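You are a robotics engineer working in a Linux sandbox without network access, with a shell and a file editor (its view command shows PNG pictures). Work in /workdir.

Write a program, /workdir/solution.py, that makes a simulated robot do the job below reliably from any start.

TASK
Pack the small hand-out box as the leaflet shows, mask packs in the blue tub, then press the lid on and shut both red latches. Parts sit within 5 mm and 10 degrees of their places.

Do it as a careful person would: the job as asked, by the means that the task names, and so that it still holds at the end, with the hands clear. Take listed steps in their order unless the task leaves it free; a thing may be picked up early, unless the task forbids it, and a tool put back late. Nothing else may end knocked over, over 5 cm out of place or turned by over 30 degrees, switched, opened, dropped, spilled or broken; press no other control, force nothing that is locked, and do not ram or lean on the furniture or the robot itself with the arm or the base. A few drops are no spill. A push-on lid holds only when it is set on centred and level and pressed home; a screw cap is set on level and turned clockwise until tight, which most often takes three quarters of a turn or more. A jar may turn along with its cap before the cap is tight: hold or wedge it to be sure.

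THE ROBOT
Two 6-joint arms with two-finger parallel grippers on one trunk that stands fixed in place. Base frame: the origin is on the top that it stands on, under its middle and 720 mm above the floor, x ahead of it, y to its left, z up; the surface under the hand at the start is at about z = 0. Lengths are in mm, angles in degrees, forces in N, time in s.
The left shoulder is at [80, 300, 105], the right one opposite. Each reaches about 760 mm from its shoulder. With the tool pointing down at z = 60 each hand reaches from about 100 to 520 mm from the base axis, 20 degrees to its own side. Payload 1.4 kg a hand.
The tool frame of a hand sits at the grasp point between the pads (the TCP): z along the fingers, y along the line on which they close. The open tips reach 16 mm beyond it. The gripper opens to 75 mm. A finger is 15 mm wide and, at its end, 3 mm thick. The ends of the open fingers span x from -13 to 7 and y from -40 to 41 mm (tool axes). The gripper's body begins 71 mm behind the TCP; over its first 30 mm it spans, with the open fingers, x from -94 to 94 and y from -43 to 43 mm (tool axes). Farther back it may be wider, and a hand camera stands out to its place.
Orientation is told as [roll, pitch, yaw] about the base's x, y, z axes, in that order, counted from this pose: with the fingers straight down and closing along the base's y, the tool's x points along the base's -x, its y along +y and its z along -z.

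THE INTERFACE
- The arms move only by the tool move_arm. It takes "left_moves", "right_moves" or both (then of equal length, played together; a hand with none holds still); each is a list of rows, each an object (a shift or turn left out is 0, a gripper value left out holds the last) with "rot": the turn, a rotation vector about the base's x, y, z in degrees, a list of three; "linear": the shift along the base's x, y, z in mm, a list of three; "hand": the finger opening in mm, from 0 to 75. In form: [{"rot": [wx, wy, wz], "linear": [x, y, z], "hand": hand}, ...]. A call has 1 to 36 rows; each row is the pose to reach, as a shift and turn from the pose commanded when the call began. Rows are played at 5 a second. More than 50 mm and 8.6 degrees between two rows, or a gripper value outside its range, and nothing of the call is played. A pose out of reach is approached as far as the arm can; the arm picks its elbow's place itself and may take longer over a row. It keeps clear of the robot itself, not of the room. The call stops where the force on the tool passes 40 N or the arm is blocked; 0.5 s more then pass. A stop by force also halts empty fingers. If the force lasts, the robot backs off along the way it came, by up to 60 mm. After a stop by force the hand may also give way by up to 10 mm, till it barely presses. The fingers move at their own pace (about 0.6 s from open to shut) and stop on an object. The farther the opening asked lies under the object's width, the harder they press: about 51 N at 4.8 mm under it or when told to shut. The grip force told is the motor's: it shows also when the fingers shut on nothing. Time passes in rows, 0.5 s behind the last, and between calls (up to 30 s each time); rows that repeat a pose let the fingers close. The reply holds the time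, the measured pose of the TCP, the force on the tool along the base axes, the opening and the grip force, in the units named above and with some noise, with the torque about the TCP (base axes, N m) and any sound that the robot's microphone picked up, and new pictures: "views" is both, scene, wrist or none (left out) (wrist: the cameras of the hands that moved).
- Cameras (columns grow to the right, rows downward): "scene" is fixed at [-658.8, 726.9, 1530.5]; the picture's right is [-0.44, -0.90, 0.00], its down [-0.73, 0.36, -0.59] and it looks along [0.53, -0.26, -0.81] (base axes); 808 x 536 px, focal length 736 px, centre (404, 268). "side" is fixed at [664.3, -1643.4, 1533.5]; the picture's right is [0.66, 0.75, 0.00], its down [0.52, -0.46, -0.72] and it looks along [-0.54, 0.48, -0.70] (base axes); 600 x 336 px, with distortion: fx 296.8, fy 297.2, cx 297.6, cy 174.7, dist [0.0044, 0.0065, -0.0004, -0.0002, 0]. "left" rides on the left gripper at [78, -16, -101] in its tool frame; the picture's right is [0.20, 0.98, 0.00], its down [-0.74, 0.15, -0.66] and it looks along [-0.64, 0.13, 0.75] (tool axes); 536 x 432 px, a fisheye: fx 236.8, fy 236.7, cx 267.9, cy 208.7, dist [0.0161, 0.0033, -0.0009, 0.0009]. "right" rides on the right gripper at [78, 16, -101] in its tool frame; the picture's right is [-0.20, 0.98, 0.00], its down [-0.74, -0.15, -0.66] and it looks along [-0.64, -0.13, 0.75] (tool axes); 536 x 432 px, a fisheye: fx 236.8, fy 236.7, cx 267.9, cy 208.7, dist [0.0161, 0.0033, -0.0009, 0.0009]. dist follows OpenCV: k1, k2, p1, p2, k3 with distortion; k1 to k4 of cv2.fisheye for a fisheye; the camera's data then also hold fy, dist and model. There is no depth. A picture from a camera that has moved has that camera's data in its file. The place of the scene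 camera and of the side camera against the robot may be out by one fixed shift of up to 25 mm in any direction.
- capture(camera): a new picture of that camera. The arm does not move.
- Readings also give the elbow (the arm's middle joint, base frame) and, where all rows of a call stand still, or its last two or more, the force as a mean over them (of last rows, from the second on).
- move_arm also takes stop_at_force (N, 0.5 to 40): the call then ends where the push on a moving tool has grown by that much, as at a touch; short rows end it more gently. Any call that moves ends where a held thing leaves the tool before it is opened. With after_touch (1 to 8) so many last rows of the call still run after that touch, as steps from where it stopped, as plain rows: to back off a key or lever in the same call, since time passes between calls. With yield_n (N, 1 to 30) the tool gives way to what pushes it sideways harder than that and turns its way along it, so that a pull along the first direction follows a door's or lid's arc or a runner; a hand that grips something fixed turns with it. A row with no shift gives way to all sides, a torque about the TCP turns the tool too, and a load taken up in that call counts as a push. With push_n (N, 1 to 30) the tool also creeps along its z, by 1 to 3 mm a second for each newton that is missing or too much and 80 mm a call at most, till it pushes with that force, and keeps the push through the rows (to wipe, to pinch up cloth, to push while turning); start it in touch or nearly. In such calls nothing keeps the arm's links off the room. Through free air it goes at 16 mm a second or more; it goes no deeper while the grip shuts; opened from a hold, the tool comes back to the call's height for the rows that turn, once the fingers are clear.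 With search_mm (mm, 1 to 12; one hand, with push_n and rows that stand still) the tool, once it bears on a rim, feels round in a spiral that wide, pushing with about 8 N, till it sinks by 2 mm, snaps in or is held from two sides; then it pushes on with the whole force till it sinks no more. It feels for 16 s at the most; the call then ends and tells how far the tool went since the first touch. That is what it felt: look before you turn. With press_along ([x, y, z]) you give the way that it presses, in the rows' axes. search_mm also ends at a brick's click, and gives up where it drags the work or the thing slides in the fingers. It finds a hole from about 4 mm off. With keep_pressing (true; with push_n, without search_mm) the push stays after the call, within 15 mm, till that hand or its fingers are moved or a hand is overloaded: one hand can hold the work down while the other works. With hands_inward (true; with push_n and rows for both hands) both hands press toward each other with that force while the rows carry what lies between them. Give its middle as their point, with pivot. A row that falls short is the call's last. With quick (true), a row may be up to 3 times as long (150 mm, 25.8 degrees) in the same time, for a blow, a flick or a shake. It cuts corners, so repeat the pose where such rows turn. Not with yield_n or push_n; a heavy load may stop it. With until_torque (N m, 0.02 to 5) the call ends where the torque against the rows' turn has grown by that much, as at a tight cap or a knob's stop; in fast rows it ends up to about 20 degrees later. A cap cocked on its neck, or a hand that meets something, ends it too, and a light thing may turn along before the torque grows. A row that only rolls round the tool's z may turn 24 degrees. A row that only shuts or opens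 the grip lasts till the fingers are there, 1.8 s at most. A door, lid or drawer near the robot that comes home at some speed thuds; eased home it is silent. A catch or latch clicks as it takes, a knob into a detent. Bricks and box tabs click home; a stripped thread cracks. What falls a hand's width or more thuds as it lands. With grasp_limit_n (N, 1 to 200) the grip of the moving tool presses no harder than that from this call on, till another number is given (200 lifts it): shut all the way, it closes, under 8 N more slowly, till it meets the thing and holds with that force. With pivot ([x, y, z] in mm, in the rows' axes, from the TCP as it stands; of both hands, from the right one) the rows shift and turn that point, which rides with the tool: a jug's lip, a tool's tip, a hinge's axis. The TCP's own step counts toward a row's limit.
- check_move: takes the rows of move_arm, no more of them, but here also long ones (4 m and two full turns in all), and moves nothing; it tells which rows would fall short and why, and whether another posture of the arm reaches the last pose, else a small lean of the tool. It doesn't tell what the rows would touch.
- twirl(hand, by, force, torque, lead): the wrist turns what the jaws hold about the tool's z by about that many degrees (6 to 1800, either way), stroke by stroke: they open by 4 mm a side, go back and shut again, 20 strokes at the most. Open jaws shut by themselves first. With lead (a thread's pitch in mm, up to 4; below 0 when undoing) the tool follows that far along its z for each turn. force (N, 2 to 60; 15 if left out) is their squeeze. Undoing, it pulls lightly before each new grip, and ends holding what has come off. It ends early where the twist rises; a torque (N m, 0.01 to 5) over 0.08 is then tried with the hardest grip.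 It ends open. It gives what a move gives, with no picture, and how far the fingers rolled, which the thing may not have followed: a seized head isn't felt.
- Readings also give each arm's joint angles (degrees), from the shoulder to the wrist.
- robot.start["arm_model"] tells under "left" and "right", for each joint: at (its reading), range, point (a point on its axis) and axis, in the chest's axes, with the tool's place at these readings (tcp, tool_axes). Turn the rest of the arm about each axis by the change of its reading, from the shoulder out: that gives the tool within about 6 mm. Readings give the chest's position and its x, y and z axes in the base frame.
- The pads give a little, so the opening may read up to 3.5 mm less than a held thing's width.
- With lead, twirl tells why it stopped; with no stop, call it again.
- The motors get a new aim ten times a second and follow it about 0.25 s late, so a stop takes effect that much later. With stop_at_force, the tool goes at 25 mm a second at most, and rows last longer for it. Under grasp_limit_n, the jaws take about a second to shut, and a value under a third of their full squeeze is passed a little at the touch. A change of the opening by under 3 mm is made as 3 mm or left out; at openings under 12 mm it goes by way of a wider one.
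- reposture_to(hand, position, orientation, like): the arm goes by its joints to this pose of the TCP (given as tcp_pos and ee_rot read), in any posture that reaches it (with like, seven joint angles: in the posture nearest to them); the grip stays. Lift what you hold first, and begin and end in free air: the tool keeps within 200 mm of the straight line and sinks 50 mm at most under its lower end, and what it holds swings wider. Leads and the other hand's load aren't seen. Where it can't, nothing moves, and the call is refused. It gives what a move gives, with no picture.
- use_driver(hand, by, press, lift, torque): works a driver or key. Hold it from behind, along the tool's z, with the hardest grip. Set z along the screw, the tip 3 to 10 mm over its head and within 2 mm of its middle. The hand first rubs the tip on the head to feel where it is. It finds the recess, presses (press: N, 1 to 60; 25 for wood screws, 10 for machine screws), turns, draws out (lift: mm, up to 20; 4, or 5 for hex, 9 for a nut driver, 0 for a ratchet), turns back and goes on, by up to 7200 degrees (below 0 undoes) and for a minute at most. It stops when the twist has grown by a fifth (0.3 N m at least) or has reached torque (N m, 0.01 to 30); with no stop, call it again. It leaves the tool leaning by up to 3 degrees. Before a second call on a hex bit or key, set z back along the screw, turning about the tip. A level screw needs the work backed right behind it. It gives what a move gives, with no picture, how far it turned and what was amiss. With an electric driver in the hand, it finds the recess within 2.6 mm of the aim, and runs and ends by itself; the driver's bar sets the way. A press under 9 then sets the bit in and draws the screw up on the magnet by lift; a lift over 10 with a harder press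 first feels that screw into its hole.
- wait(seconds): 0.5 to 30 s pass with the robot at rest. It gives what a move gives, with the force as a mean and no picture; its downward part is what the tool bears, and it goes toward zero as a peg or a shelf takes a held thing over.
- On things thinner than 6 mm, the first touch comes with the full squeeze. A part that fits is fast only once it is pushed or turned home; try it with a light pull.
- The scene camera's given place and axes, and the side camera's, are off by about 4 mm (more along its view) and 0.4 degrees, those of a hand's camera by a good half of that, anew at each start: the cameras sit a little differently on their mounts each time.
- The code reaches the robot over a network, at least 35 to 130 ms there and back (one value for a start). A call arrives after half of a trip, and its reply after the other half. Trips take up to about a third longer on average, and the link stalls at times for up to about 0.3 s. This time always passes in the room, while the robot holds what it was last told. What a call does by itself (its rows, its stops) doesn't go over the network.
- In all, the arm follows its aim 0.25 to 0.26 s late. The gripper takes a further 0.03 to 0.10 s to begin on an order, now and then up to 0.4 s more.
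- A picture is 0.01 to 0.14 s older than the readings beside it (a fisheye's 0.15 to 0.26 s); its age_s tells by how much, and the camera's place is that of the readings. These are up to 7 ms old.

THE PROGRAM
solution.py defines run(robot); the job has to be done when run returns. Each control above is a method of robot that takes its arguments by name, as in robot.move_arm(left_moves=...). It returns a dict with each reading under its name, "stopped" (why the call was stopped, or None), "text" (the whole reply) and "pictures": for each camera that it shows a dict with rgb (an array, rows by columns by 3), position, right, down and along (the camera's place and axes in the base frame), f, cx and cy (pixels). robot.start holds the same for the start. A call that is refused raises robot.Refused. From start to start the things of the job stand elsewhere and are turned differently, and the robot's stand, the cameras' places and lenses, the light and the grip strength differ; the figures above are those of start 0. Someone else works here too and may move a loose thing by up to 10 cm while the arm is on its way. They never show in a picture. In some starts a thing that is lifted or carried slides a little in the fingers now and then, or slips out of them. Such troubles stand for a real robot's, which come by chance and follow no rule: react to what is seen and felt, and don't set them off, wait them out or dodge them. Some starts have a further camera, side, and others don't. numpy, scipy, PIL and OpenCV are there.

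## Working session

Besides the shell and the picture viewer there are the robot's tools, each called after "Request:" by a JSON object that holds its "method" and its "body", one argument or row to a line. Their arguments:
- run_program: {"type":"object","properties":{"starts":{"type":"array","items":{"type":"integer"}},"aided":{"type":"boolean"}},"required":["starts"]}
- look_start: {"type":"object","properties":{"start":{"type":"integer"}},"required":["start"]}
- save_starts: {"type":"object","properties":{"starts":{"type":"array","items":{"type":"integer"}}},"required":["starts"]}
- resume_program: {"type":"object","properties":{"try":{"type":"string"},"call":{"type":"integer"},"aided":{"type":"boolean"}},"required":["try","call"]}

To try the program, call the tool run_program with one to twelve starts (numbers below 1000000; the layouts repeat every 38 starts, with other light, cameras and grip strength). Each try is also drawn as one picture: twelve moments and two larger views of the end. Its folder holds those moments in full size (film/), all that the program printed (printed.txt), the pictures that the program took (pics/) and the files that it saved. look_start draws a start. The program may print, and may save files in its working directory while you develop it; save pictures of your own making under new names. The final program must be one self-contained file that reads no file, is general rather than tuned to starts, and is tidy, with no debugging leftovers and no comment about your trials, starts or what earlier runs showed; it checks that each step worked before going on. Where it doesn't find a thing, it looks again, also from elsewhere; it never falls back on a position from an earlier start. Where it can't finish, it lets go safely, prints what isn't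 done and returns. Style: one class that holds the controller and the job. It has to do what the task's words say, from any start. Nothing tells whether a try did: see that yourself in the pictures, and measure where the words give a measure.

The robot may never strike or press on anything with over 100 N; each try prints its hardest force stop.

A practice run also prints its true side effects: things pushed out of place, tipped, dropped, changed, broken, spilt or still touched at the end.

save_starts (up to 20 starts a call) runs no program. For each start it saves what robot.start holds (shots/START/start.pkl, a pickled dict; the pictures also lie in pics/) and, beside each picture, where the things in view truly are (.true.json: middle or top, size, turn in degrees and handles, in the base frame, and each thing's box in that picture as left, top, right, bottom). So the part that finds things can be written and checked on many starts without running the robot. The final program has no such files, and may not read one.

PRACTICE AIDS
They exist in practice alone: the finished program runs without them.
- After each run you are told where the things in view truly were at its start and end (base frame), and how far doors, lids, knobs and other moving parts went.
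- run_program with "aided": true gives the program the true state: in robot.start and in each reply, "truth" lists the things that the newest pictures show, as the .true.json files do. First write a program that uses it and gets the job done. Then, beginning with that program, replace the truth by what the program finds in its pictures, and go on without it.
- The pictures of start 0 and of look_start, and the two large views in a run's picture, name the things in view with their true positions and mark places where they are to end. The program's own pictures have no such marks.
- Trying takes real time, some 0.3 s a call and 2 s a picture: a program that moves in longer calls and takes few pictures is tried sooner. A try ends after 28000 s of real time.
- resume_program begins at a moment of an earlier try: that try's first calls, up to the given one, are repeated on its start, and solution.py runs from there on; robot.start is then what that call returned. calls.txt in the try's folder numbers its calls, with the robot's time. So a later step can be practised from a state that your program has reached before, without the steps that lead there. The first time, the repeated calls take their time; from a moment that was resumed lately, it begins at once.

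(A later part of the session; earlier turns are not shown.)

```bash
cd /workdir/dev; cat shapes.py find.py devrun.py build.py replay.py
```

```text
from core import *

# ---------------------------------------------------------------- shapes

GREY, GREEN, BLUE, ORANGE, RED, DARK, LIGHT = range(7)


def rounded(l, w, r, z, n=4):
    a = np.radians(np.linspace(0, 90, n))
    q = np.c_[l - r + r * np.cos(a), w - r + r * np.sin(a)]
    q = np.vstack([q, q[::-1] * (-1, 1), -q, q[::-1] * (1, -1)])
    return np.c_[q, np.full(len(q), float(z))]


def ring(r, z):
    return rounded(r, r, r, z, 6)


def slab(x0, x1, y0, y1, z0, z1):
    return np.array([[x0, y0, z0], [x1, y1, z1]], float)


def corners(b):
    return np.array([[x, y, z] for x in b[:, 0] for y in b[:, 1] for z in b[:, 2]])


def pebble(b, r):
    """Points on a block whose edges are rounded."""
    ways = unit(np.indices((2, 2, 2)).reshape(3, -1).T[1:] * 1.0)
    return np.vstack([c + np.sign(c - b.mean(0)) * (ways - 1) * r for c in corners(b)])


# A mark is a colour, a half width, points and, for print on a side, the axes along which that side faces outward.

def outline(colour, *points, facing=None):
    """A convex body that is seen as a patch of one colour."""
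    return colour, 0.0, np.vstack(points).astype(float), facing


def line(half, *points, colour=GREY, facing=None):
    """A bright strip along a polyline."""
    return colour, half, np.vstack(points).astype(float), facing


# The lid's height on the box, a latch's hinge as told from the lid, and the latch's plate, lip and tab.
SEAT = 70.2
HINGE = pose((163, 0, -17))
LATCH = [slab(-1.5, 27.7, -35, 35, -1.5, 1.5), slab(25.2, 27.7, -33.3, 33.3, 0, 17.8), slab(24.9, 27.4, -21.6, 21.6, -11.2, 0)]
G = dict(br=13.1, ma=22.7, mb=20.2, mc=41.9, md=48.6, me=1.8, mf=14.5, wa=30.2, wb=16.7, wc=28.6, ba=9.9, bb=34.0, xa=-20.6, xb=87.2, xc=119.3, wz=28.2, rx=146.7, ry=105.0, rz=73.9, rr=13.8, pitch=34, ribz=19.8, ribz2=23.3, wl=45.7, ww=10.0, wr=4.0, wh=57.5, capr=8.7, capz=50.5, bh=65.4, tl=55.5, tw=94.5, tr=6, tbl=52.9, tbw=92.4, tz=18.0, th=41.9, mw=8.5, ml=49.6, hx=158, hz=59, px=184.5, pz=51.7, lx=190.0, lz=68.3, lw=33.8, lw2=29.6, ll=154, lwid=111, lh=6, lr=16, s1=40.8, s2=76.6, sl=121.8, sh=8.0, hl=60.5, hw=8.7, hz0=26.3, hz1=36, sw=7.6, hi=49.8, hb=8.2, hr=2.3, hr2=1, hl2=59.9, hw2=8.4, f0=2.6, f1=7.3, f2=24, fz=16.5, fk=-9)
def marks(G):
    g = type('g', (), G)
    ribs = np.arange(-2.5, 3) * g.pitch
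    latch = np.array([[x, s * y, z] for x, y, z in ((g.hx, g.lw, g.hz), (g.px, g.lw, g.pz), (g.lx, g.lw2, g.lz)) for s in (1, -1)])
    r = g.wr
    return {
    'box': [line(2.3, rounded(g.rx, g.ry, g.rr, g.rz), (g.rx, g.ry - g.rr, g.rz))] + [line(1.5, (x, -92, g.wz), (x, 92, g.wz)) for x in (g.xa, g.xb, g.xc)]
        + [line(3.5, (-12, y, g.ribz), (78, y, g.ribz)) for y in ribs] + [line(2.5, (95, y, g.ribz2), (111, y, g.ribz2)) for y in ribs]
        + [outline(RED, latch * (s, 1, 1)) for s in (1, -1)],
    'tub': [outline(DARK, rounded(g.tl, g.tw, g.tr, g.th), rounded(g.tbl, g.tbw, g.tr, 0))] + [line(4, (-40, y, g.tz), (40, y, g.tz)) for y in ribs],
    'mask': [outline(GREEN, rounded(g.ml, g.mw, 0.1, 56, 2))] + [outline(BLUE, corners(slab(-g.ma, g.ma, y, y, g.mb, g.mc)), facing=(0, 1, 0)) for y in (-9, 9)]
        + [outline(GREEN, corners(slab(-g.md, g.md, y, y, g.me, g.mf)), facing=(0, 1, 0)) for y in (-9, 9)],
    'wipes': [outline(BLUE, *[rounded(g.wl - i, g.ww - i, r - i + 0.5, z, 3) for i, z in ((r, 0), (0, r), (0, g.wh - r), (r, g.wh))])]
        + [outline(ORANGE, rounded(g.wa, g.wb, 6, y, 3)[:, [0, 2, 1]] + (0, 0, g.wc), facing=(0, 1, 0)) for y in (-10.5, 10.5)],
    'bottle': [outline(ORANGE, ring(g.capr, g.capz), ring(g.capr, g.bh))] + [line(1.8, ring(g.br, z), (g.br, 0, z), colour=ORANGE, facing=(1, 1, 0)) for z in (g.ba, g.bb)],
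    'lid': [outline(RED, pebble(slab(-g.hl, g.hl, -g.hw, g.hw, g.hz0, g.hz1), g.hr))]
        + [outline(RED, pebble(slab(s * g.hi, s * g.hl2, -g.hw2, g.hw2, g.hb, g.hz0 + 3), g.hr2)) for s in (1, -1)]
        + [outline(LIGHT, corners(slab(-g.sl, g.sl, y - g.sw, y + g.sw, g.sh, g.sh))) for y in (-g.s2, -g.s1, g.s1, g.s2)],
    'latch': [outline(RED, corners(part)) for part in LATCH],
    'fingers': [(DARK, -1.0, np.array([(5.1, -18.9, -42), (3.5, -6.3, -9), (4.3, -1.9, 16), (4.3, 1.9, 16), (3.5, 6.3, -9), (5.1, 18.9, -42)]), None)],
    }
MARKS = marks(G)
RIBS = np.arange(-2.5, 3) * 34.0
SLOTS = np.arange(-2, 3) * 34.0
SOLIDS = {
    'box': [slab(-122 + 100, -19, -97, 97, 0, 28), slab(85.7, 88.7, -97, 97, 0, 28), slab(117.8, 120.8, -97, 97, 0, 28)]
        + [slab(-20, 120, y - 3.5, y + 3.5, 0, 22) for y in RIBS] + [slab(157, 191, -35, 35, 51, 70), slab(-191, -157, -35, 35, 51, 70)],
    'tub': [slab(-56, -52, -95, 95, 0, 44), slab(52, 56, -95, 95, 0, 44), slab(-56, 56, -95, -91, 0, 44), slab(-56, 56, 91, 95, 0, 44)]
        + [slab(-53, 53, y - 4.5, y + 4.5, 0, 19) for y in RIBS],
    'mask': [slab(-50, 50, -9, 9, 0, 56)],
    'wipes': [slab(-48, 48, -10.5, 10.5, 0, 56)],
    'bottle': [slab(-12, 12, -12, 12, 0, 45), slab(-8.5, 8.5, -8.5, 8.5, 45, 66)],
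    'lid': [slab(-59, 59, -7.5, 7.5, 27, 35), slab(-59, -51, -7.5, 7.5, 8, 27), slab(51, 59, -7.5, 7.5, 8, 27)],
    'latch': LATCH,
    'fingers': [slab(0, 0, 0, 0, 0, 0)],
}
CLEAR_SOLIDS = {
    'box': [slab(-150, -141, -107, 107, 0, 75), slab(141, 150, -107, 107, 0, 75), slab(-150, 150, -107, -99, 0, 75), slab(-150, 150, 99, 107, 0, 75)],
    'lid': [slab(-153, 153, -111, 111, 0, 7)],
}
BOUNDS = {kind: np.array([np.min(SOLIDS[kind] + CLEAR_SOLIDS.get(kind, []), (0, 1)), np.max(SOLIDS[kind] + CLEAR_SOLIDS.get(kind, []), (0, 1))])
          for kind in SOLIDS}
BOUNDS['box'] = slab(-150, 150, -107, 107, 0, 75)
# A finger's sections: place along the tool, back edge, thickness.
FINGER = ((16.5, -10, 2.8), (-9, -31, 7), (-38, -65, 18), (-54, -94, 24))


def finger(width, side, part):
    """Corners of one of the three convex pieces of a finger, in tool axes."""
    return np.array([[x, side * (width / 2 + y), z] for z, back, thick in FINGER[part:part + 2]
                     for x in (7.5, back) for y in (0, thick)])
from see import *

# ---------------------------------------------------------------- finding things

CELL = 3.0
GRID = np.stack(np.meshgrid(np.arange(0, 790, CELL), np.arange(-790, 850, CELL), indexing='ij'), -1)
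# What each kind shows from above: colour, height, half length, half width.
TOPS = {'mask': (GREEN, 56, 49, 8.5), 'wipes': (BLUE, 54, 46, 10), 'bottle': (ORANGE, 59, 9, 9),
        'tub': (DARK, 35, 55, 94), 'lid': (RED, 31, 59, 8.5)}
COUNTS = {'tub': 1, 'lid': 1, 'mask': 5, 'wipes': 5, 'bottle': 5}


def plan_view(shots, colour, z, grow=0):
    """One colour's map of the level z, as the shots agree on it."""
    P = np.dstack([GRID, np.full(GRID.shape[:2], z)])
    total, weights = 0, 0.03
    for shot in shots:
        uv, away = shot.project(P), norm(P - shot.T[:3, 3])
        weight = sample(shot.clear, uv) * (300 / np.maximum(away, 250)) ** 2 * (shot.T[2, 3] - z) / away
        patch = sample(shot.patches[colour] * shot.clear, uv)
        if grow:
            patch = cv2.dilate(cv2.blur(patch, (5, 5)), cv2.getStructuringElement(cv2.MORPH_ELLIPSE, (grow, grow)))
        total, weights = total + weight * patch, weights + weight
    return (total / weights).astype(np.float32)


def peaks(scores, yaws, apart, count, least):
    """The best places in a stack of score maps, one map for each yaw."""
    best, which, out = np.max(scores, 0), np.argmax(scores, 0), []
    while len(out) < count and best.max() > least:
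        at = np.unravel_index(np.argmax(best), best.shape)
        out.append((best[at], flat(*GRID[at], yaws[which[at]])))
        best[norm(GRID - GRID[at]) < apart] = 0
    return out


def patch_places(shots, colour, z, length, width, count):
    """Places where a rectangle of one colour stands out at the level z."""
    view, yaws = plan_view(shots, colour, z), np.arange(0, 180, 180 if length == width else 5)
    n = int((np.hypot(length, width) + 12) / CELL)
    around = np.stack(np.meshgrid(*[np.arange(-n, n + 1) * CELL] * 2, indexing='ij'), -1)
    scores = []
    for yaw in yaws:
        outside = np.max(np.abs(around @ rz(yaw)[:2, :2]) - (length, width), -1)
        inner, rim = ramp(-outside, 0, 3), ramp(outside, 1, 4) * (outside < 12)
        scores.append(cv2.filter2D(view, -1, inner / inner.sum() - 0.7 * rim / rim.sum(), borderType=cv2.BORDER_CONSTANT))
    return peaks(scores, yaws, max(min(length, width) + 12, 0.6 * length), count, 0.15)


def box_places(shots):
    """Places with a red latch at either end."""
    view = cv2.GaussianBlur(plan_view(shots, RED, 62, 9), (0, 0), 4)
    yaws = np.arange(0, 180, 2)
    ends = [[sample(view, (GRID - GRID[0, 0] + s * 175 * rz(yaw)[:2, 0])[..., ::-1] / CELL) for s in (1, -1)] for yaw in yaws]
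    return peaks([np.sqrt(a * b) for a, b in ends], yaws, 50, 3, 0.1)


class Finder(Scene):
    """A scene that can also find its things."""

    def richest(self, shots, things):
        for shot in shots:
            self.aim(shot)
        counts = [np.sum(self.edges(shot, things)['scale']) for shot in shots]
        return [shots[i] for i in np.argsort(counts)[::-1] if counts[i] > 0]

    def find_box(self, shots):
        """Finds the box, and with it the greater part of the arms' errors."""
        before, tried = self.state(), []
        for _, T in box_places(shots):
            for turn in (0, 180):
                box = self.add('box', T @ flat(0, 0, turn), [15, 15, 0.3, 0.1, 0.1, 4])
                loose, good = self.cov.copy(), self.richest(shots, [box])[:8]
                for shot in good:
                    shot.slack = np.zeros(6)
                    self.seek(shot, [box])
                    if shot is good[0]:
                        self.seek(shot, [box])
                    self.fit([shot], [box], (5, 4, 3), keep=self.support([shot], box)[0] > 0.4)
                self.cov = loose
                self.fit(good, [box], (4, 3), keep=False)
                tried.append((self.support(good, box)[0], self.state()))
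                self.restore(before)
            if max(score for score, _ in tried) > 0.6:
                break
        if not tried:
            return None
        score, state = max(tried, key=lambda found: found[0])
        if score < 0.4:
            return None
        self.restore(state)
        for shot in shots:
            shot.slack = np.zeros(6)
            self.aim(shot)
        return self.things[-1]

    def clashes(self, thing):
        """Whether a thing would share table room with another."""
        low, high = thing.bounds
        points = apply(thing.T, low + (high - low) * (0.12 + 0.19 * np.indices((5, 5, 5)).reshape(3, -1).T))
        for other in self.things:
            if other is not thing and not other.holder:
                at = apply(inv(other.T), points)
                if np.all((at > other.bounds[0]) & (at < other.bounds[1]), 1).any():
                    return True
        return False

    def find(self, shots, kind):
        """Adds the things of a kind that are still missing, as far as the shots show them."""
        missing = COUNTS[kind] - sum(thing.kind == kind for thing in self.things)
        found = []
        for score, T in patch_places(shots, *TOPS[kind], 3 * COUNTS[kind] + 2) if missing else []:
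            before = self.state()
            thing = self.add(kind, T, STANDING / (2, 2, 1, 1, 1, 2))
            good = [] if self.clashes(thing) else self.richest(shots, [thing])[:5]
            if good:
                slack = [shot.slack for shot in good]
                self.fit(good, [thing], (6, 4, 3), keep=False)
                found.append((score + self.support(good, thing)[0], thing.T, score))
                for shot, old in zip(good, slack):
                    shot.slack = old
            self.restore(before)
        found.sort(key=lambda f: -f[0])
        self.found = (kind, [(round(float(f[2]), 2), round(float(f[0] - f[2]), 2)) for f in found][:missing + 1])  #D
        for score, T, _ in found:
            if missing and score > 1.2:
                thing = self.add(kind, T)
                if self.clashes(thing):
                    self.remove(thing)
                else:
                    missing -= 1
        for shot in shots:
            self.aim(shot)

    def follow(self, shot):
        """Updates the estimate from a new picture. Returns the things that should show in it and don't."""
        self.doubt(shot.hand, ARM_DRIFT)
        before, lost = self.state(), []
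        for _ in range(2):
            self.restore(before)
            shot.slack, things = np.zeros(6), [thing for thing in self.things if thing not in lost]
            self.seek(shot, things)
            self.fit([shot], things)
            e = self.measure(shot, things, 3)
            shares = {self.things[k]: (e['good'][e['owner'] == k].mean(), np.sum(e['scale'][e['owner'] == k])) for k in np.unique(e['owner'])}
            gone = [thing for thing, (share, amount) in shares.items() if share < 0.3 and amount > 14 and not thing.holder]
            shot.shares = shares  #D
            lost += gone
            if not gone:
                break
        return lost

    def slid(self, shot, thing):
        """Checks whether a held thing has slid or swung between the pads, and follows it if so."""
        start, at, tried = thing.T, apply(thing.T, thing.grip.at), []
        for swing, sink in [(0, 0)] + [(a, z) for a in range(-48, 49, 8) for z in (0, 6) if a or z]:
            thing.T = pose(at + UP * sink, ry(swing)) @ pose(-at) @ start
            evidence = self.snap([shot], thing, pivoted(thing.T, at) * (4, 0.4, 4, 0.5, 4, 0.5))
            tried.append((evidence - 4 * bool(swing or sink), thing.T))
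        thing.T = max(tried, key=lambda found: found[0])[1]
        moved = gap(thing.T, start)
        shot.tried = [(round(float(e)), round(gap(T, start)[4])) for e, T in tried]  #D
        if abs(moved[4]) < 5 and norm(moved[:3]) < 5:
            thing.T = start
            return False
        self.doubt(thing, np.full(6, 0.05), anew=True)
        self.loosen([thing], (2, 0.5, 2, 0.8, 3, 0.8), at)
        return True

    def sight_latch(self, shot, hinge):
        """Where a latch's hinge is, near where it is expected, and the angle that the latch stands at."""
        latch, tried = self.add('latch', hinge), []
        for angle in range(-12, 91, 6):
            latch.T = hinge @ pose(R=ry(-angle))
            axes = np.kron(np.eye(2), hinge[:3, :3]) * (1.2, 1.2, 1, 0.2, 5, 0.2)
            tried.append((self.snap([shot], latch, axes, (5, 4, 3, 3)), latch.T))
        self.remove(latch)
        T = max(tried, key=lambda found: found[0])[1]
        ahead, _, up = hinge[:3, :3].T @ T[:3, 0]
        shot.tried = [(round(float(e)), round(-gap(inv(hinge) @ T, np.eye(4))[4])) for e, T in tried]  #D
        return pose(T[:3, 3], hinge[:3, :3]), np.degrees(np.arctan2(up, ahead))

    def grasp(self, thing, hand, tool, grip):
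        """The pads have closed on a thing: they have centred it and turned it to lie flat on them."""
        T = inv(tool) @ thing.T
        at, across = apply(T, grip.at), T[:3, :3] @ grip.across
        turn = Rotation.align_vectors([(0, np.sign(across[1]), 0)], [across])[0].as_matrix()
        thing.T, thing.holder, thing.grip = pose(at * (1, 0, 1), turn) @ pose(-at) @ T, hand, grip
        self.doubt(thing, np.full(6, 0.05), anew=True)
        self.loosen([thing], (1.2, 0.5, 1.2, 0.8, 1.5, 0.8), apply(thing.T, grip.at))

    def release(self, thing, tool, doubt):
        thing.T, thing.holder = tool @ thing.T, None
        self.doubt(thing, doubt, anew=True)
from job import *
import pickle, json, os, traceback, time
np.set_printoptions(precision=1, suppress=True, linewidth=200)


def overlay(sc, shot, k=1.5):
    im = cv2.resize(shot.rgb, None, fx=k, fy=k, interpolation=cv2.INTER_CUBIC)
    e = sc.measure(shot, sc.things, 3)
    for z, c in zip(e['uv'], e['good']):
        cv2.circle(im, tuple(np.round(((z + .5) * k - .5) * 16).astype(int)), 11, (255, 0, 255) if c > 0.3 else (255, 255, 0), -1, cv2.LINE_AA, 4)
    return im


class Logged:
    def __init__(self, robot, steps):
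        self.robot, self.start, self.Refused, self.calls, self.steps = robot, robot.start, robot.Refused, 0, steps
        self.job = None
        os.makedirs('ck', exist_ok=True)
        os.makedirs('snap', exist_ok=True)
        os.makedirs('look', exist_ok=True)

    def __getattr__(self, name):
        def call(**kw):
            r = getattr(self.robot, name)(**kw)
            self.calls += 1
            slim = dict(r, pictures={c: {k: v for k, v in p.items() if k != 'rgb'} for c, p in r['pictures'].items()})
            with open('log.pkl', 'ab') as f:
                pickle.dump((self.calls, name, kw, slim), f)
            if r['pictures'] and self.job:
                pickle.dump(dump(dict(self.job.__dict__, robot=None, reply=None)), open('snap/%03d.pkl' % self.calls, 'wb'))
            sound = [l for l in r['text'].split('\n') if not l.startswith(('left', 'right', 'chest', 'head', 't:', 'stopped'))]
            if sound:
                self.write(self.calls, 'TEXT', sound)
            return r
        return call

    def write(self, *what):
        with open('notes.txt', 'a') as f:
            print(*what, file=f)

    def checkpoint(self, job):
        pickle.dump(dump(dict(job.__dict__, robot=None)), open('ck/%03d.pkl' % self.calls, 'wb'))

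    def looked(self, job, shot):
        truth, sc = job.reply.get('truth') or [], job.scene
        box = [t for t in truth if 'box' in t['name']]
        held = job.held(shot.hand)
        if box and held and held.kind != 'lid' and job.all('box'):
            B = job.all('box')[0].T
            Bt = flat(*box[0]['centre'][:2], heading(B) + wrap(box[0]['yaw'] - heading(B), 180))
            T = inv(B) @ sc.place(held, shot)
            mid = apply(T, (0, 0, {'tub': 22, 'bottle': 33}.get(held.kind, 28)))
            t = min(truth, key=lambda t: norm(apply(inv(Bt), t['centre']) - mid))
            self.write('      ERR', held.kind, (mid - apply(inv(Bt), t['centre'])).round(1), round(wrap(heading(B @ T) - t['yaw'], 180), 1), 'tilt', round(np.degrees(np.arccos(min(1, T[2, 2])))), t['tilt'], 'box', gap(B, Bt)[[0, 1, 5]].round(1), 'eye', unit(apply(inv(B), shot.T[:3, 3]) - mid).round(1))
        cv2.imwrite('look/%03d.jpg' % self.calls, overlay(job.scene, shot)[:, :, ::-1])


def dump(state):
    import io
    f = io.BytesIO()
    p = pickle.Pickler(f)
    p.persistent_id = lambda o: o.__name__ if isinstance(o, type) and globals().get(o.__name__) is o and o.__module__ == Packer.__module__ or isinstance(o, type) and o in (Thing, Planner, Grip, Carry, Shot) else None
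    p.dump(state)
    return f.getvalue()


def load(path):
    import io
    u = pickle.Unpickler(io.BytesIO(pickle.load(open(path, 'rb'))))
    u.persistent_load = lambda name: globals()[name]
    state = u.load()
    for t in state['scene'].things:
        t.marks, t.solids, t.clear_solids, t.bounds = MARKS[t.kind], SOLIDS[t.kind], CLEAR_SOLIDS.get(t.kind, []), BOUNDS[t.kind]
    return state


def begin(robot, cls=None):
    conf = json.load(open('/workdir/dev/conf.json'))
    robot = Logged(robot, conf.get('steps', 60))
    global ORDER
    ORDER = conf.get('order', ORDER)
    SQUEEZE.update(conf.get('squeeze', {}))
    job = (cls or Packer).__new__(cls or Packer)
    if robot.start['t'] > 0.5:
        path = '/workdir/runs/%s/ck/%03d.pkl' % tuple(conf['resume'])
        job.__dict__.update(load(path if os.path.exists(path) else path.replace('/ck/', '/snap/')), robot=robot, reply=robot.start)
        robot.calls = conf['resume'][1]
    else:
        job.__init__(robot)
    robot.job = job
    return job


def run(robot):
    try:
        begin(robot).run()
    except Exception:
        print(traceback.format_exc())
import re, sys, os
seen = set()
def load(name):
    if name in seen: return ''
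    seen.add(name)
    out = []
    for line in open(f'/workdir/dev/{name}.py'):
        m = re.match(r'from (\w+) import \*', line)
        out.append(load(m.group(1)) if m and os.path.exists(f'/workdir/dev/{m.group(1)}.py') else line)
    return ''.join(out)
open('/workdir/solution.py', 'w').write(load(sys.argv[1]))
from devrun import *
import glob, sys
def sheet(ims, name='a', cols=2, labels=None):
    ims=[np.ascontiguousarray(i) for i in ims]
    if labels is not None:
        for i,l in zip(ims,labels): cv2.putText(i,str(l),(4,18),0,0.55,(255,255,0),2)
    while len(ims)%cols: ims.append(np.zeros_like(ims[0]))
    cv2.imwrite('/workdir/v/'+name+'.png',np.vstack([np.hstack(ims[i:i+cols]) for i in range(0,len(ims),cols)])[:,:,::-1])
def folder(run): return glob.glob(f'/workdir/runs/{run}')[0]
def log(run):
    out={}; files=sorted(f for f in glob.glob(folder(run)+'/pics/*.png') if os.path.basename(f)[:3]!='000' and ('left' in f or 'right' in f))
    files.sort(key=lambda f:int(os.path.basename(f).split('_')[0]))
    with open(folder(run)+'/log.pkl','rb') as f:
        while True:
            try: n,name,kw,r=pickle.load(f)
            except EOFError: break
            out[n]=(name,kw,r)
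    need=[p for n in out for c,p in sorted(out[n][2]['pictures'].items()) if c in SIDE]
    for p,f in zip(need[::-1],files[::-1]): p['file']=f
    return out
def filled(r):
    return dict(r,pictures={c:dict(p,rgb=cv2.imread(p['file'])[:,:,::-1]) for c,p in r['pictures'].items() if 'file' in p})
LOUD=[]
class Done(Exception): pass
class Fake:
    Refused=KeyError; steps=99
    def __init__(s,run,at,until,looked=None):
        s.L,s.calls,s.until,s.cb=log(run),at,until,looked
    def __getattr__(s,name):
        def call(**kw):
            s.calls+=1
            if s.calls>s.until or s.calls not in s.L: raise Done
            return filled(s.L[s.calls][2])
        return call
    def checkpoint(s,job): pass
    def write(s,*w):
        if LOUD: print(*w)
    def looked(s,job,shot):
        if s.cb: s.cb(job,shot)
def job_at(run,call,looked=None,until=None):
    at=max(int(os.path.basename(f)[:-4]) for f in glob.glob(folder(run)+'/ck/*.pkl') if int(os.path.basename(f)[:-4])<=call)
    job=Packer.__new__(Packer); job.__dict__.update(load(folder(run)+'/ck/%03d.pkl'%at),robot=Fake(run,at,until or call,looked))
    return job
def rerun(run,call,until,looked=None):
    job=job_at(run,call,looked,until)
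    try: job.run()
    except Done: pass
    return job

_L={}
def snap(run,n):
    """scene as it was when picture n came in, and the shots"""
    if run not in _L: _L[run]=log(run)
    st=load(folder(run)+'/snap/%03d.pkl'%n); r=filled(_L[run][n][2])
    return st['scene'],[st['scene'].shot(h,r) for h in r['pictures'] if h in SIDE]
```

```bash
cd /workdir/runs; ls; grep -l "left the tool" */notes.txt */calls.txt 2>/dev/null; grep -h "left the tool\|SLID" */notes.txt | cut -c1-200; nproc; ls 019_start11; head -30 019_start11/calls.txt | cut -c1-200; ls -l --time-style=full-iso 019_start11/look | awk '{print $7,$9}' | sed -n '2,4p;$p'; ls 019_start11/pics | wc -l
```

```text
003_start3
004_start3
005_start3
006_start0
006_start14
006_start5
006_start9
007_start3
008_start2
008_start3
009_start11
009_start6
010_start0
010_start6
011_start0
012_start0
013_start0
014_start0
015_start0
016_start0
017_start0
018_start0
019_start11
019_start3
019_start3/notes.txt
39 137    in hand [ 1.3 -0.1  5.4 -0.1 -1.1 -0.3] 17.1 SLID
176 513    in hand [ 5.  -0.2 -1.7  0.1  7.3  0.1] 20.5 SLID
47 151    in hand [ 24.6   0.2 -10.6  -0.2  43.8   0.1] 16.6 SLID
76 226    in hand [ 10.5  -1.4 -11.    1.1  21.3  -1.9] 2.6 SLID
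171 510 stop stopped in row 5 (left hand): the held thing left the tool; the commanded p [ 101.6 -257.4  -52.    -4.    23.2  -76.4] [0.1, 0.6, -0.1]
2
calls.txt
ck
film
film.png
log.pkl
look
notes.txt
pics
printed.txt
snap
solution.py
1 2.4 s move_arm
2 8.4 s move_arm
3 11.2 s move_arm
4 14.0 s move_arm
5 16.8 s move_arm
6 21.1 s move_arm
7 25.3 s move_arm
8 28.1 s move_arm
9 32.8 s move_arm
10 36.6 s move_arm
11 38.6 s move_arm
12 42.4 s move_arm
13 44.8 s move_arm
14 47.6 s move_arm
15 51.8 s move_arm
16 56.2 s move_arm
17 58.8 s move_arm
18 63.4 s move_arm
19 66.6 s move_arm
20 82.1 s move_arm
21 87.3 s move_arm
22 90.0 s move_arm
23 92.6 s move_arm
24 95.0 s move_arm
25 97.0 s move_arm
26 101.6 s move_arm
27 105.1 s move_arm
28 108.5 s move_arm
29 111.1 s move_arm
30 113.9 s move_arm
23:38:23.027359121 021.jpg
23:38:25.444437547 022.jpg
23:38:36.079079093 026.jpg
23:52:33.695881767 337.jpg
262
```

```bash
cd /workdir/runs; grep -v "TEXT\|ERR" 019_start11/notes.txt | cut -c1-170 | sed -n 1,75p
```

```text
19 67 survey ('box', [287.0, 147.0], -85) ('tub', [528.0, 272.0], 11) ('lid', [578.0, 581.0], 5) ('mask', [238.0, 553.0], 4) ('mask', [165.0, 421.0], 10) ('mask', [299.0,
19 67 ==== tub left 4.3 lean 0 at [54.  0. 37.] [527.8 271.5] -> [-79.  -0.   4.] 
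21 87 look [-0.1  0.  -0.  -0.   0.   0. ] bo0.82/248 tu0.93/137 
22 90 look [-0.1 -0.   0.  -0.   0.  -0. ] bo0.90/228 tu0.94/148 
22 90    over [-0.9 -0.7  2.6 -0.3  0.2  0.1]
23 93    line [-0.2 -0.7 -1.3 -0.2  0.1  0.1]
24 95    at [-0.2 -0.5  1.3 -0.3 -0.1 -0. ]
25 97 grip 2.7 27.7
26 102 look [ 0.2 -0.1  0.1  0.   0.1  0. ] bo0.87/277 tu*0.86/171 
26 102    in hand [ 1.  -1.   1.7  1.4  0.3 -0. ] 2.7 
27 105 look [ 0.2  0.1  0.2 -0.   0.1 -0. ] bo0.87/323 tu*0.84/171 
27 105    in hand [-0.1 -0.2  0.   0.4 -0.2  0. ] 2.7 
27 105    over [ 0.1 -2.2 60.2 -1.2  0.1 -0.2]
28 108    line [-0.5  0.  -0.1 -0.1  0.1  0.1]
29 111    in [-1.4 -0.2 31.5 -0.1  0.1 -0. ]
30 114 stop stopped in row 12 (left hand): the force on the tool changed by as much as  [-2.5 -0.4  7.6 -0.5  0.6 -0.2] [-4.4, 1.5, -0.1]
30 114    short [-1.   1.5  3.1  0.3  0.2  0.1]
31 116 stop stopped in row 5 (left hand): the force on the tool changed by as much as w [-3.2  0.   7.  -0.   0.6 -0.5] [1.1, 0.5, 1.7]
31 116    down [-0.8  0.8  3.3  0.4 -0.  -0.2]
33 119 look [ 0.  -0.2 -0.2  0.1 -0.  -0. ] bo0.86/381 tu0.99/142 
33 119 rests [-0.4 -1.6  2.4] 0.8 True
33 119 ==== mask left 1.5 lean 0 at [ 0.  0. 47.] [165.3 420.9] -> [  0. -34.   3.] 
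34 123 look [-0.   0.3 -0.5 -0.  -0.1 -0. ] bo0.90/101 tu0.72/109 
35 125 look [-0.1  0.  -0.1 -0.  -0.   0. ] tu0.67/111 
35 125    over [-2.6  0.2 -0.2 -0.   0.1  0.5]
36 128    line [ 0.2  1.3  0.6 -0.   0.1  0. ]
37 130    at [-0.5  0.4 -0.6  0.1  0.  -0.1]
38 132 grip 17.1 19.4
39 137 look [-0.   0.1  0.  -0.  -0.  -0. ] bo0.84/184 tu0.94/131 ma*1.00/29 
39 137    in hand [ 1.3 -0.1  5.4 -0.1 -1.1 -0.3] 17.1 SLID
40 140 look [ 0. -0. -0. -0.  0.  0.] bo0.83/190 tu0.94/144 ma*1.00/29 
40 140    in hand [-0.1  0.  -0.1 -0.  -0.1 -0. ] 17.1 
40 140    over [-2.  -0.5 55.2 -0.5  0.5 -0.4]
41 142    line [-0.8 -1.9 -0.7 -0.4  0.4 -0.2]
42 144    line [0.3 0.3 1.  0.1 0.1 0.3]
43 146    in [-0.2  0.4 27.4  0.3 -0.2  0. ]
44 149 stop stopped in row 10 (left hand): the force on the tool changed by as much as  [-3.  -0.6  5.7  0.   0.7 -0.1] [-1.4, 1.3, -1.2]
44 149    down [-0.4  0.4  1.8  0.4 -0.   0.2]
46 152 look [ 0.  -0.1 -0.1  0.   0.  -0. ] bo0.86/199 tu0.93/163 
46 152 rests [ 0.4 -0.2  2. ] 1.4 True
46 152 ==== mask left 2.1 lean 0 at [ 0.  0. 47.] [237.6 552. ] -> [0. 0. 3.] 
47 157 look [ 0.1 -0.  -0.1  0.  -0.   0. ]  LOST
48 159 look [ 0. -0. -0. -0. -0.  0.] bo0.59/30 
48 159    over [-1.9 -1.8  0.9 -0.2  0.1 -0.2]
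49 162    line [-0.1  1.4  1.  -0.1 -0.  -0.1]
50 164    at [ 1.8 -0.5  0.1  0.1 -0.1 -0.1]
51 166 grip 17.1 18.6
52 171 look [-0.1 -0.1 -0.   0.  -0.  -0. ] bo0.88/192 tu0.93/134 ma*1.00/30 
52 171    in hand [-0.1  0.  -0.6 -0.1  0.8 -0. ] 17.1 
53 174 look [-0.  -0.1 -0.1  0.  -0.  -0. ] bo0.87/198 tu0.92/132 ma*1.00/30 
53 174    in hand [ 0.5  0.  -0.1 -0.   0.4 -0. ] 17.1 
53 174    over [-2.4  0.8 56.5  0.8  0.6 -0. ]
54 177    line [-0.4  0.5  0.2  0.1  0.1  0. ]
55 179    in [ 1.4  0.3 28.7 -0.  -0.  -0.2]
56 182 stop stopped in row 11 (left hand): the force on the tool changed by as much as  [-0.9  0.3  7.2  0.3  0.3 -0.5] [-1.8, 1.1, -1.9]
56 182    down [ 0.  -1.5  1.  -0.2 -0.3 -0.5]
58 185 look [-0.  -0.1 -0.2 -0.  -0.  -0. ] bo0.84/214 tu0.86/142 
58 185 rests [0.  0.2 1.2] 1.0 True
60 193 look [-0.   0.  -0.2  0.  -0.  -0. ]  
61 199 look [ 0.   0.1  0.1 -0.   0.   0. ] bo0.97/139 li0.91/166 
61 199 ==== mask left 2.3 lean 0 at [ 0.  0. 47.] [299.3 601. ] -> [-0. 34.  3.] 
62 203 look [-0.1  0.1  0.2 -0.   0.1 -0. ] li0.54/48 
63 206 look [-0.   0.1  0.  -0.   0.  -0. ]  
63 206    over [-2.9 -0.4  2.3 -0.2  0.4 -0.3]
64 208    line [ 0.6  0.8  1.5  0.1  0.  -0.1]
65 211    at [-1.3 -0.4 -1.4  0.2 -0.2  0.3]
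66 213 grip 17.5 15.6
67 217 look [-0.1 -0.  -0.   0.  -0.  -0. ] bo0.93/196 tu0.92/119 ma*1.00/28 
67 217    in hand [ 0.5  0.1 -0.7 -0.   1.   0.1] 17.5 
68 220 look [-0.1 -0.2 -0.1  0.1 -0.1 -0.1] bo0.92/194 tu0.93/132 ma*1.00/28 
68 220    in hand [ 0.4  0.  -0.3 -0.   0.2 -0.1] 17.5 
68 220    over [-3.7  0.4 54.4  0.5  0.4 -0.2]
69 223    line [ 0.3 -0.6  2.7 -0.1  0.1  0.1]
70 226    in [ 0.3 -0.2 27.8 -0.1  0.1 -0. ]
71 228 stop stopped in row 11 (left hand): the force on the tool changed by as much as  [-2.8 -0.4  6.7  0.   0.6 -0.1] [-3.7, 1.2, -1.1]
```

```bash
cd /workdir/runs; grep -v "TEXT\|ERR" 019_start3/notes.txt | cut -c1-190 | awk '$1>=140 && $1<=178'; grep -h "LOST" */notes.txt | wc -l; for d in */; do echo $d $(grep -c "====" $d/notes.txt) $(grep -c LOST $d/notes.txt); done 2>/dev/null
```

```text
140 437 stop stopped in row 13 (left hand): the force on the tool passed its limit at 42 [-6.3  6.3 28.8 -1.2  0.6 -0.5] [1.0, 0.5, 15.3]
140 437    line [-7.   6.3 28.9 -1.3  0.6 -0.4]
141 438 stop stopped in row 4 (left hand): the force on the tool changed by as much as w [-6.   6.4 45.2 -1.2  0.8 -0.5] [-1.8, 2.5, 1.5]
141 438    short [-7.1  5.6 76.  -1.3  0.8 -0.4]
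142 440 stop stopped in row 4 (left hand): the force on the tool changed by as much as w [-5.7  6.7 82.8 -0.9  1.2 -0.6] [-1.6, 4.0, -0.8]
142 440    down [-7.6  6.2 76.8 -0.9  1.  -0.5]
144 443 look [-0.1  0.1  0.1 -0.  -0.   0. ] ma0.42/21 li0.42/16 tu*0.88/165 LOST
144 443    in hand [-0.7  0.  -1.3  0.1 -1.2  0. ] 2.6 
144 443    over [-7.4  2.3 74.2 -0.2  0.2 -0.6]
145 447 stop stopped in row 9 (left hand): the force on the tool passed its limit at 44  [-14.3   4.3  37.9  -1.3   1.8  -1.1] [0.5, 1.4, 17.6]
145 447    line [-7.1  1.4 24.6 -1.4  0.2 -0.4]
146 450 stop stopped in row 12 (left hand): the force on the tool passed its limit at 43 [-6.9  1.3 26.9 -2.   0.7 -0.5] [0.7, 0.7, 15.3]
146 450    line [-7.4  1.4 26.8 -2.   0.7 -0.4]
147 453 stop stopped in row 12 (left hand): the force on the tool passed its limit at 42 [-7.1  1.3 29.1 -2.4  0.7 -0.5] [1.6, 0.4, 15.5]
147 453    line [-7.6  1.4 28.9 -2.4  0.6 -0.4]
148 456 stop stopped in row 12 (left hand): the force on the tool passed its limit at 43 [-7.   1.4 31.1 -2.6  0.8 -0.5] [0.7, 0.4, 16.1]
148 456    line [-7.7  1.5 30.9 -2.7  0.7 -0.4]
149 457 stop stopped in row 3 (left hand): the force on the tool changed by as much as w [-7.3  2.  47.8 -2.3  1.  -0.5] [-1.5, 1.6, 2.3]
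149 457    short [-8.6  0.7 77.3 -2.4  1.  -0.3]
150 458 stop stopped in row 4 (left hand): the force on the tool changed by as much as w [-8.1  2.8 85.4 -1.5  1.3 -0.7] [-1.9, 3.6, -0.4]
150 458    down [-9.3  1.4 78.1 -1.9  1.  -0.6]
152 462 look [-0.1  0.   0.1 -0.  -0.   0. ] tu*0.88/162 LOSTLOST
152 462    in hand [-1.  -0.3  0.2  0.6 -2.3 -0.1] 2.6 
152 462    over [-12.3   5.7  74.2   0.2   0.2  -0.4]
153 466 stop stopped in row 10 (left hand): the force on the tool passed its limit at 43 [-23.6  10.3  38.9   0.1   3.4  -0.8] [1.7, 0.7, 16.9]
153 466    line [-12.3   4.4  24.9  -0.7   0.8  -0.1]
154 469 stop stopped in row 14 (left hand): the force on the tool passed its limit at 43 [-11.8   4.5  26.8  -1.2   2.   -0.2] [2.6, -0.7, 17.2]
154 469    line [-12.3   4.5  27.1  -1.3   2.   -0. ]
155 472 stop stopped in row 13 (left hand): the force on the tool passed its limit at 44 [-11.8   4.6  28.9  -1.9   2.3  -0. ] [0.9, 1.0, 15.5]
155 472    line [-12.5   4.5  29.2  -1.9   2.2   0.2]
156 475 stop stopped in row 14 (left hand): the force on the tool passed its limit at 45 [-11.9   4.6  30.9  -2.    2.5   0.1] [1.7, 0.5, 16.1]
156 475    line [-12.6   4.5  31.2  -2.1   2.4   0.3]
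157 477 stop stopped in row 4 (left hand): the force on the tool changed by as much as w [-12.4   4.9  47.   -1.8   2.6  -0. ] [-2.0, 2.9, 2.5]
157 477    short [-15.2   3.9  77.1  -1.9   2.6   0.2]
158 478 stop stopped in row 3 (left hand): the force on the tool changed by as much as w [-13.4   5.7  84.4  -1.3   2.6  -0.3] [-1.8, 3.5, -1.4]
158 478    down [-15.9   4.8  77.9  -1.6   2.5  -0.1]
160 482 look [ 0. -0.  0.  0.  0.  0.] tu*0.88/158 LOST
160 482    in hand [-1.   0.  -1.6  0.1 -2.7  0. ] 2.6 
160 482    over [-10.7   6.7  75.5   0.8  -0.5  -0.3]
161 485 stop stopped in row 10 (left hand): the force on the tool passed its limit at 43 [-21.5  10.9  39.7   0.7   2.1  -0.4] [1.9, 1.4, 15.8]
161 485    line [-11.1   5.1  24.7   0.2  -0.   -0.1]
162 489 stop stopped in row 14 (left hand): the force on the tool passed its limit at 43 [-10.7   5.5  26.7  -0.5   1.4   0.3] [2.4, 2.2, 15.8]
162 489    line [-11.2   5.5  27.   -0.5   1.3   0.4]
163 492 stop stopped in row 14 (left hand): the force on the tool passed its limit at 44 [-10.7   5.8  28.8  -0.9   1.9   0.5] [0.4, 1.0, 15.9]
163 492    line [-11.3   5.7  29.2  -0.9   1.9   0.7]
164 495 stop stopped in row 13 (left hand): the force on the tool passed its limit at 42 [-11.1   5.8  30.8  -1.2   2.4   0.7] [3.4, 1.1, 15.8]
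164 495    line [-11.8   5.7  31.2  -1.2   2.4   0.8]
165 497 stop stopped in row 4 (left hand): the force on the tool changed by as much as w [-11.7   6.   47.   -1.1   2.5   0.6] [0.6, 2.4, 2.9]
165 497    short [-15.    5.5  78.   -1.1   2.5   0.8]
166 498 stop stopped in row 4 (left hand): the force on the tool changed by as much as w [-12.7   5.9  84.3  -0.8   2.6   0.4] [-2.8, 3.6, -0.4]
166 498    down [-15.5   5.5  78.5  -0.9   2.5   0.6]
169 503 look [ 0.3 -0.1 -0.4  0.   0.  -0.1] wi0.52/32 li0.55/15 LOSTLOST
170 507 look [ 0.2  0.1  0.1 -0.   0.1  0. ] li0.76/118 LOSTLOST
171 510 stop stopped in row 5 (left hand): the held thing left the tool; the commanded p [ 101.6 -257.4  -52.    -4.    23.2  -76.4] [0.1, 0.6, -0.1]
172 516 look [-0.1  0.1 -0.2  0.   0.  -0. ] ma0.54/40 LOST
174 524 look [ 0.   0.   0.1 -0.   0.  -0. ] li0.76/117 ma0.49/33 LOST
176 535 look [-0.   0.  -0.1  0.  -0.  -0. ] ma0.58/40 LOST
177 540 look [-0.  -0.1  0.2  0.   0.   0.1] ma0.36/52 LOST
178 546 look [-0.  -0.   0.1 -0.   0.   0. ] wi0.58/57 ma0.38/15 LOST
56
003_start3/
004_start3/
005_start3/
006_start0/
006_start14/
006_start5/
006_start9/
007_start3/
008_start2/
008_start3/
009_start11/
009_start6/
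010_start0/ 1 6
010_start6/ 1 0
011_start0/ 0 0
012_start0/ 0 0
013_start0/ 0 0
014_start0/ 0 0
015_start0/ 0 0
016_start0/ 0 0
017_start0/ 0 0
018_start0/ 0 0
019_start11/ 23 3
019_start3/ 4 47
```

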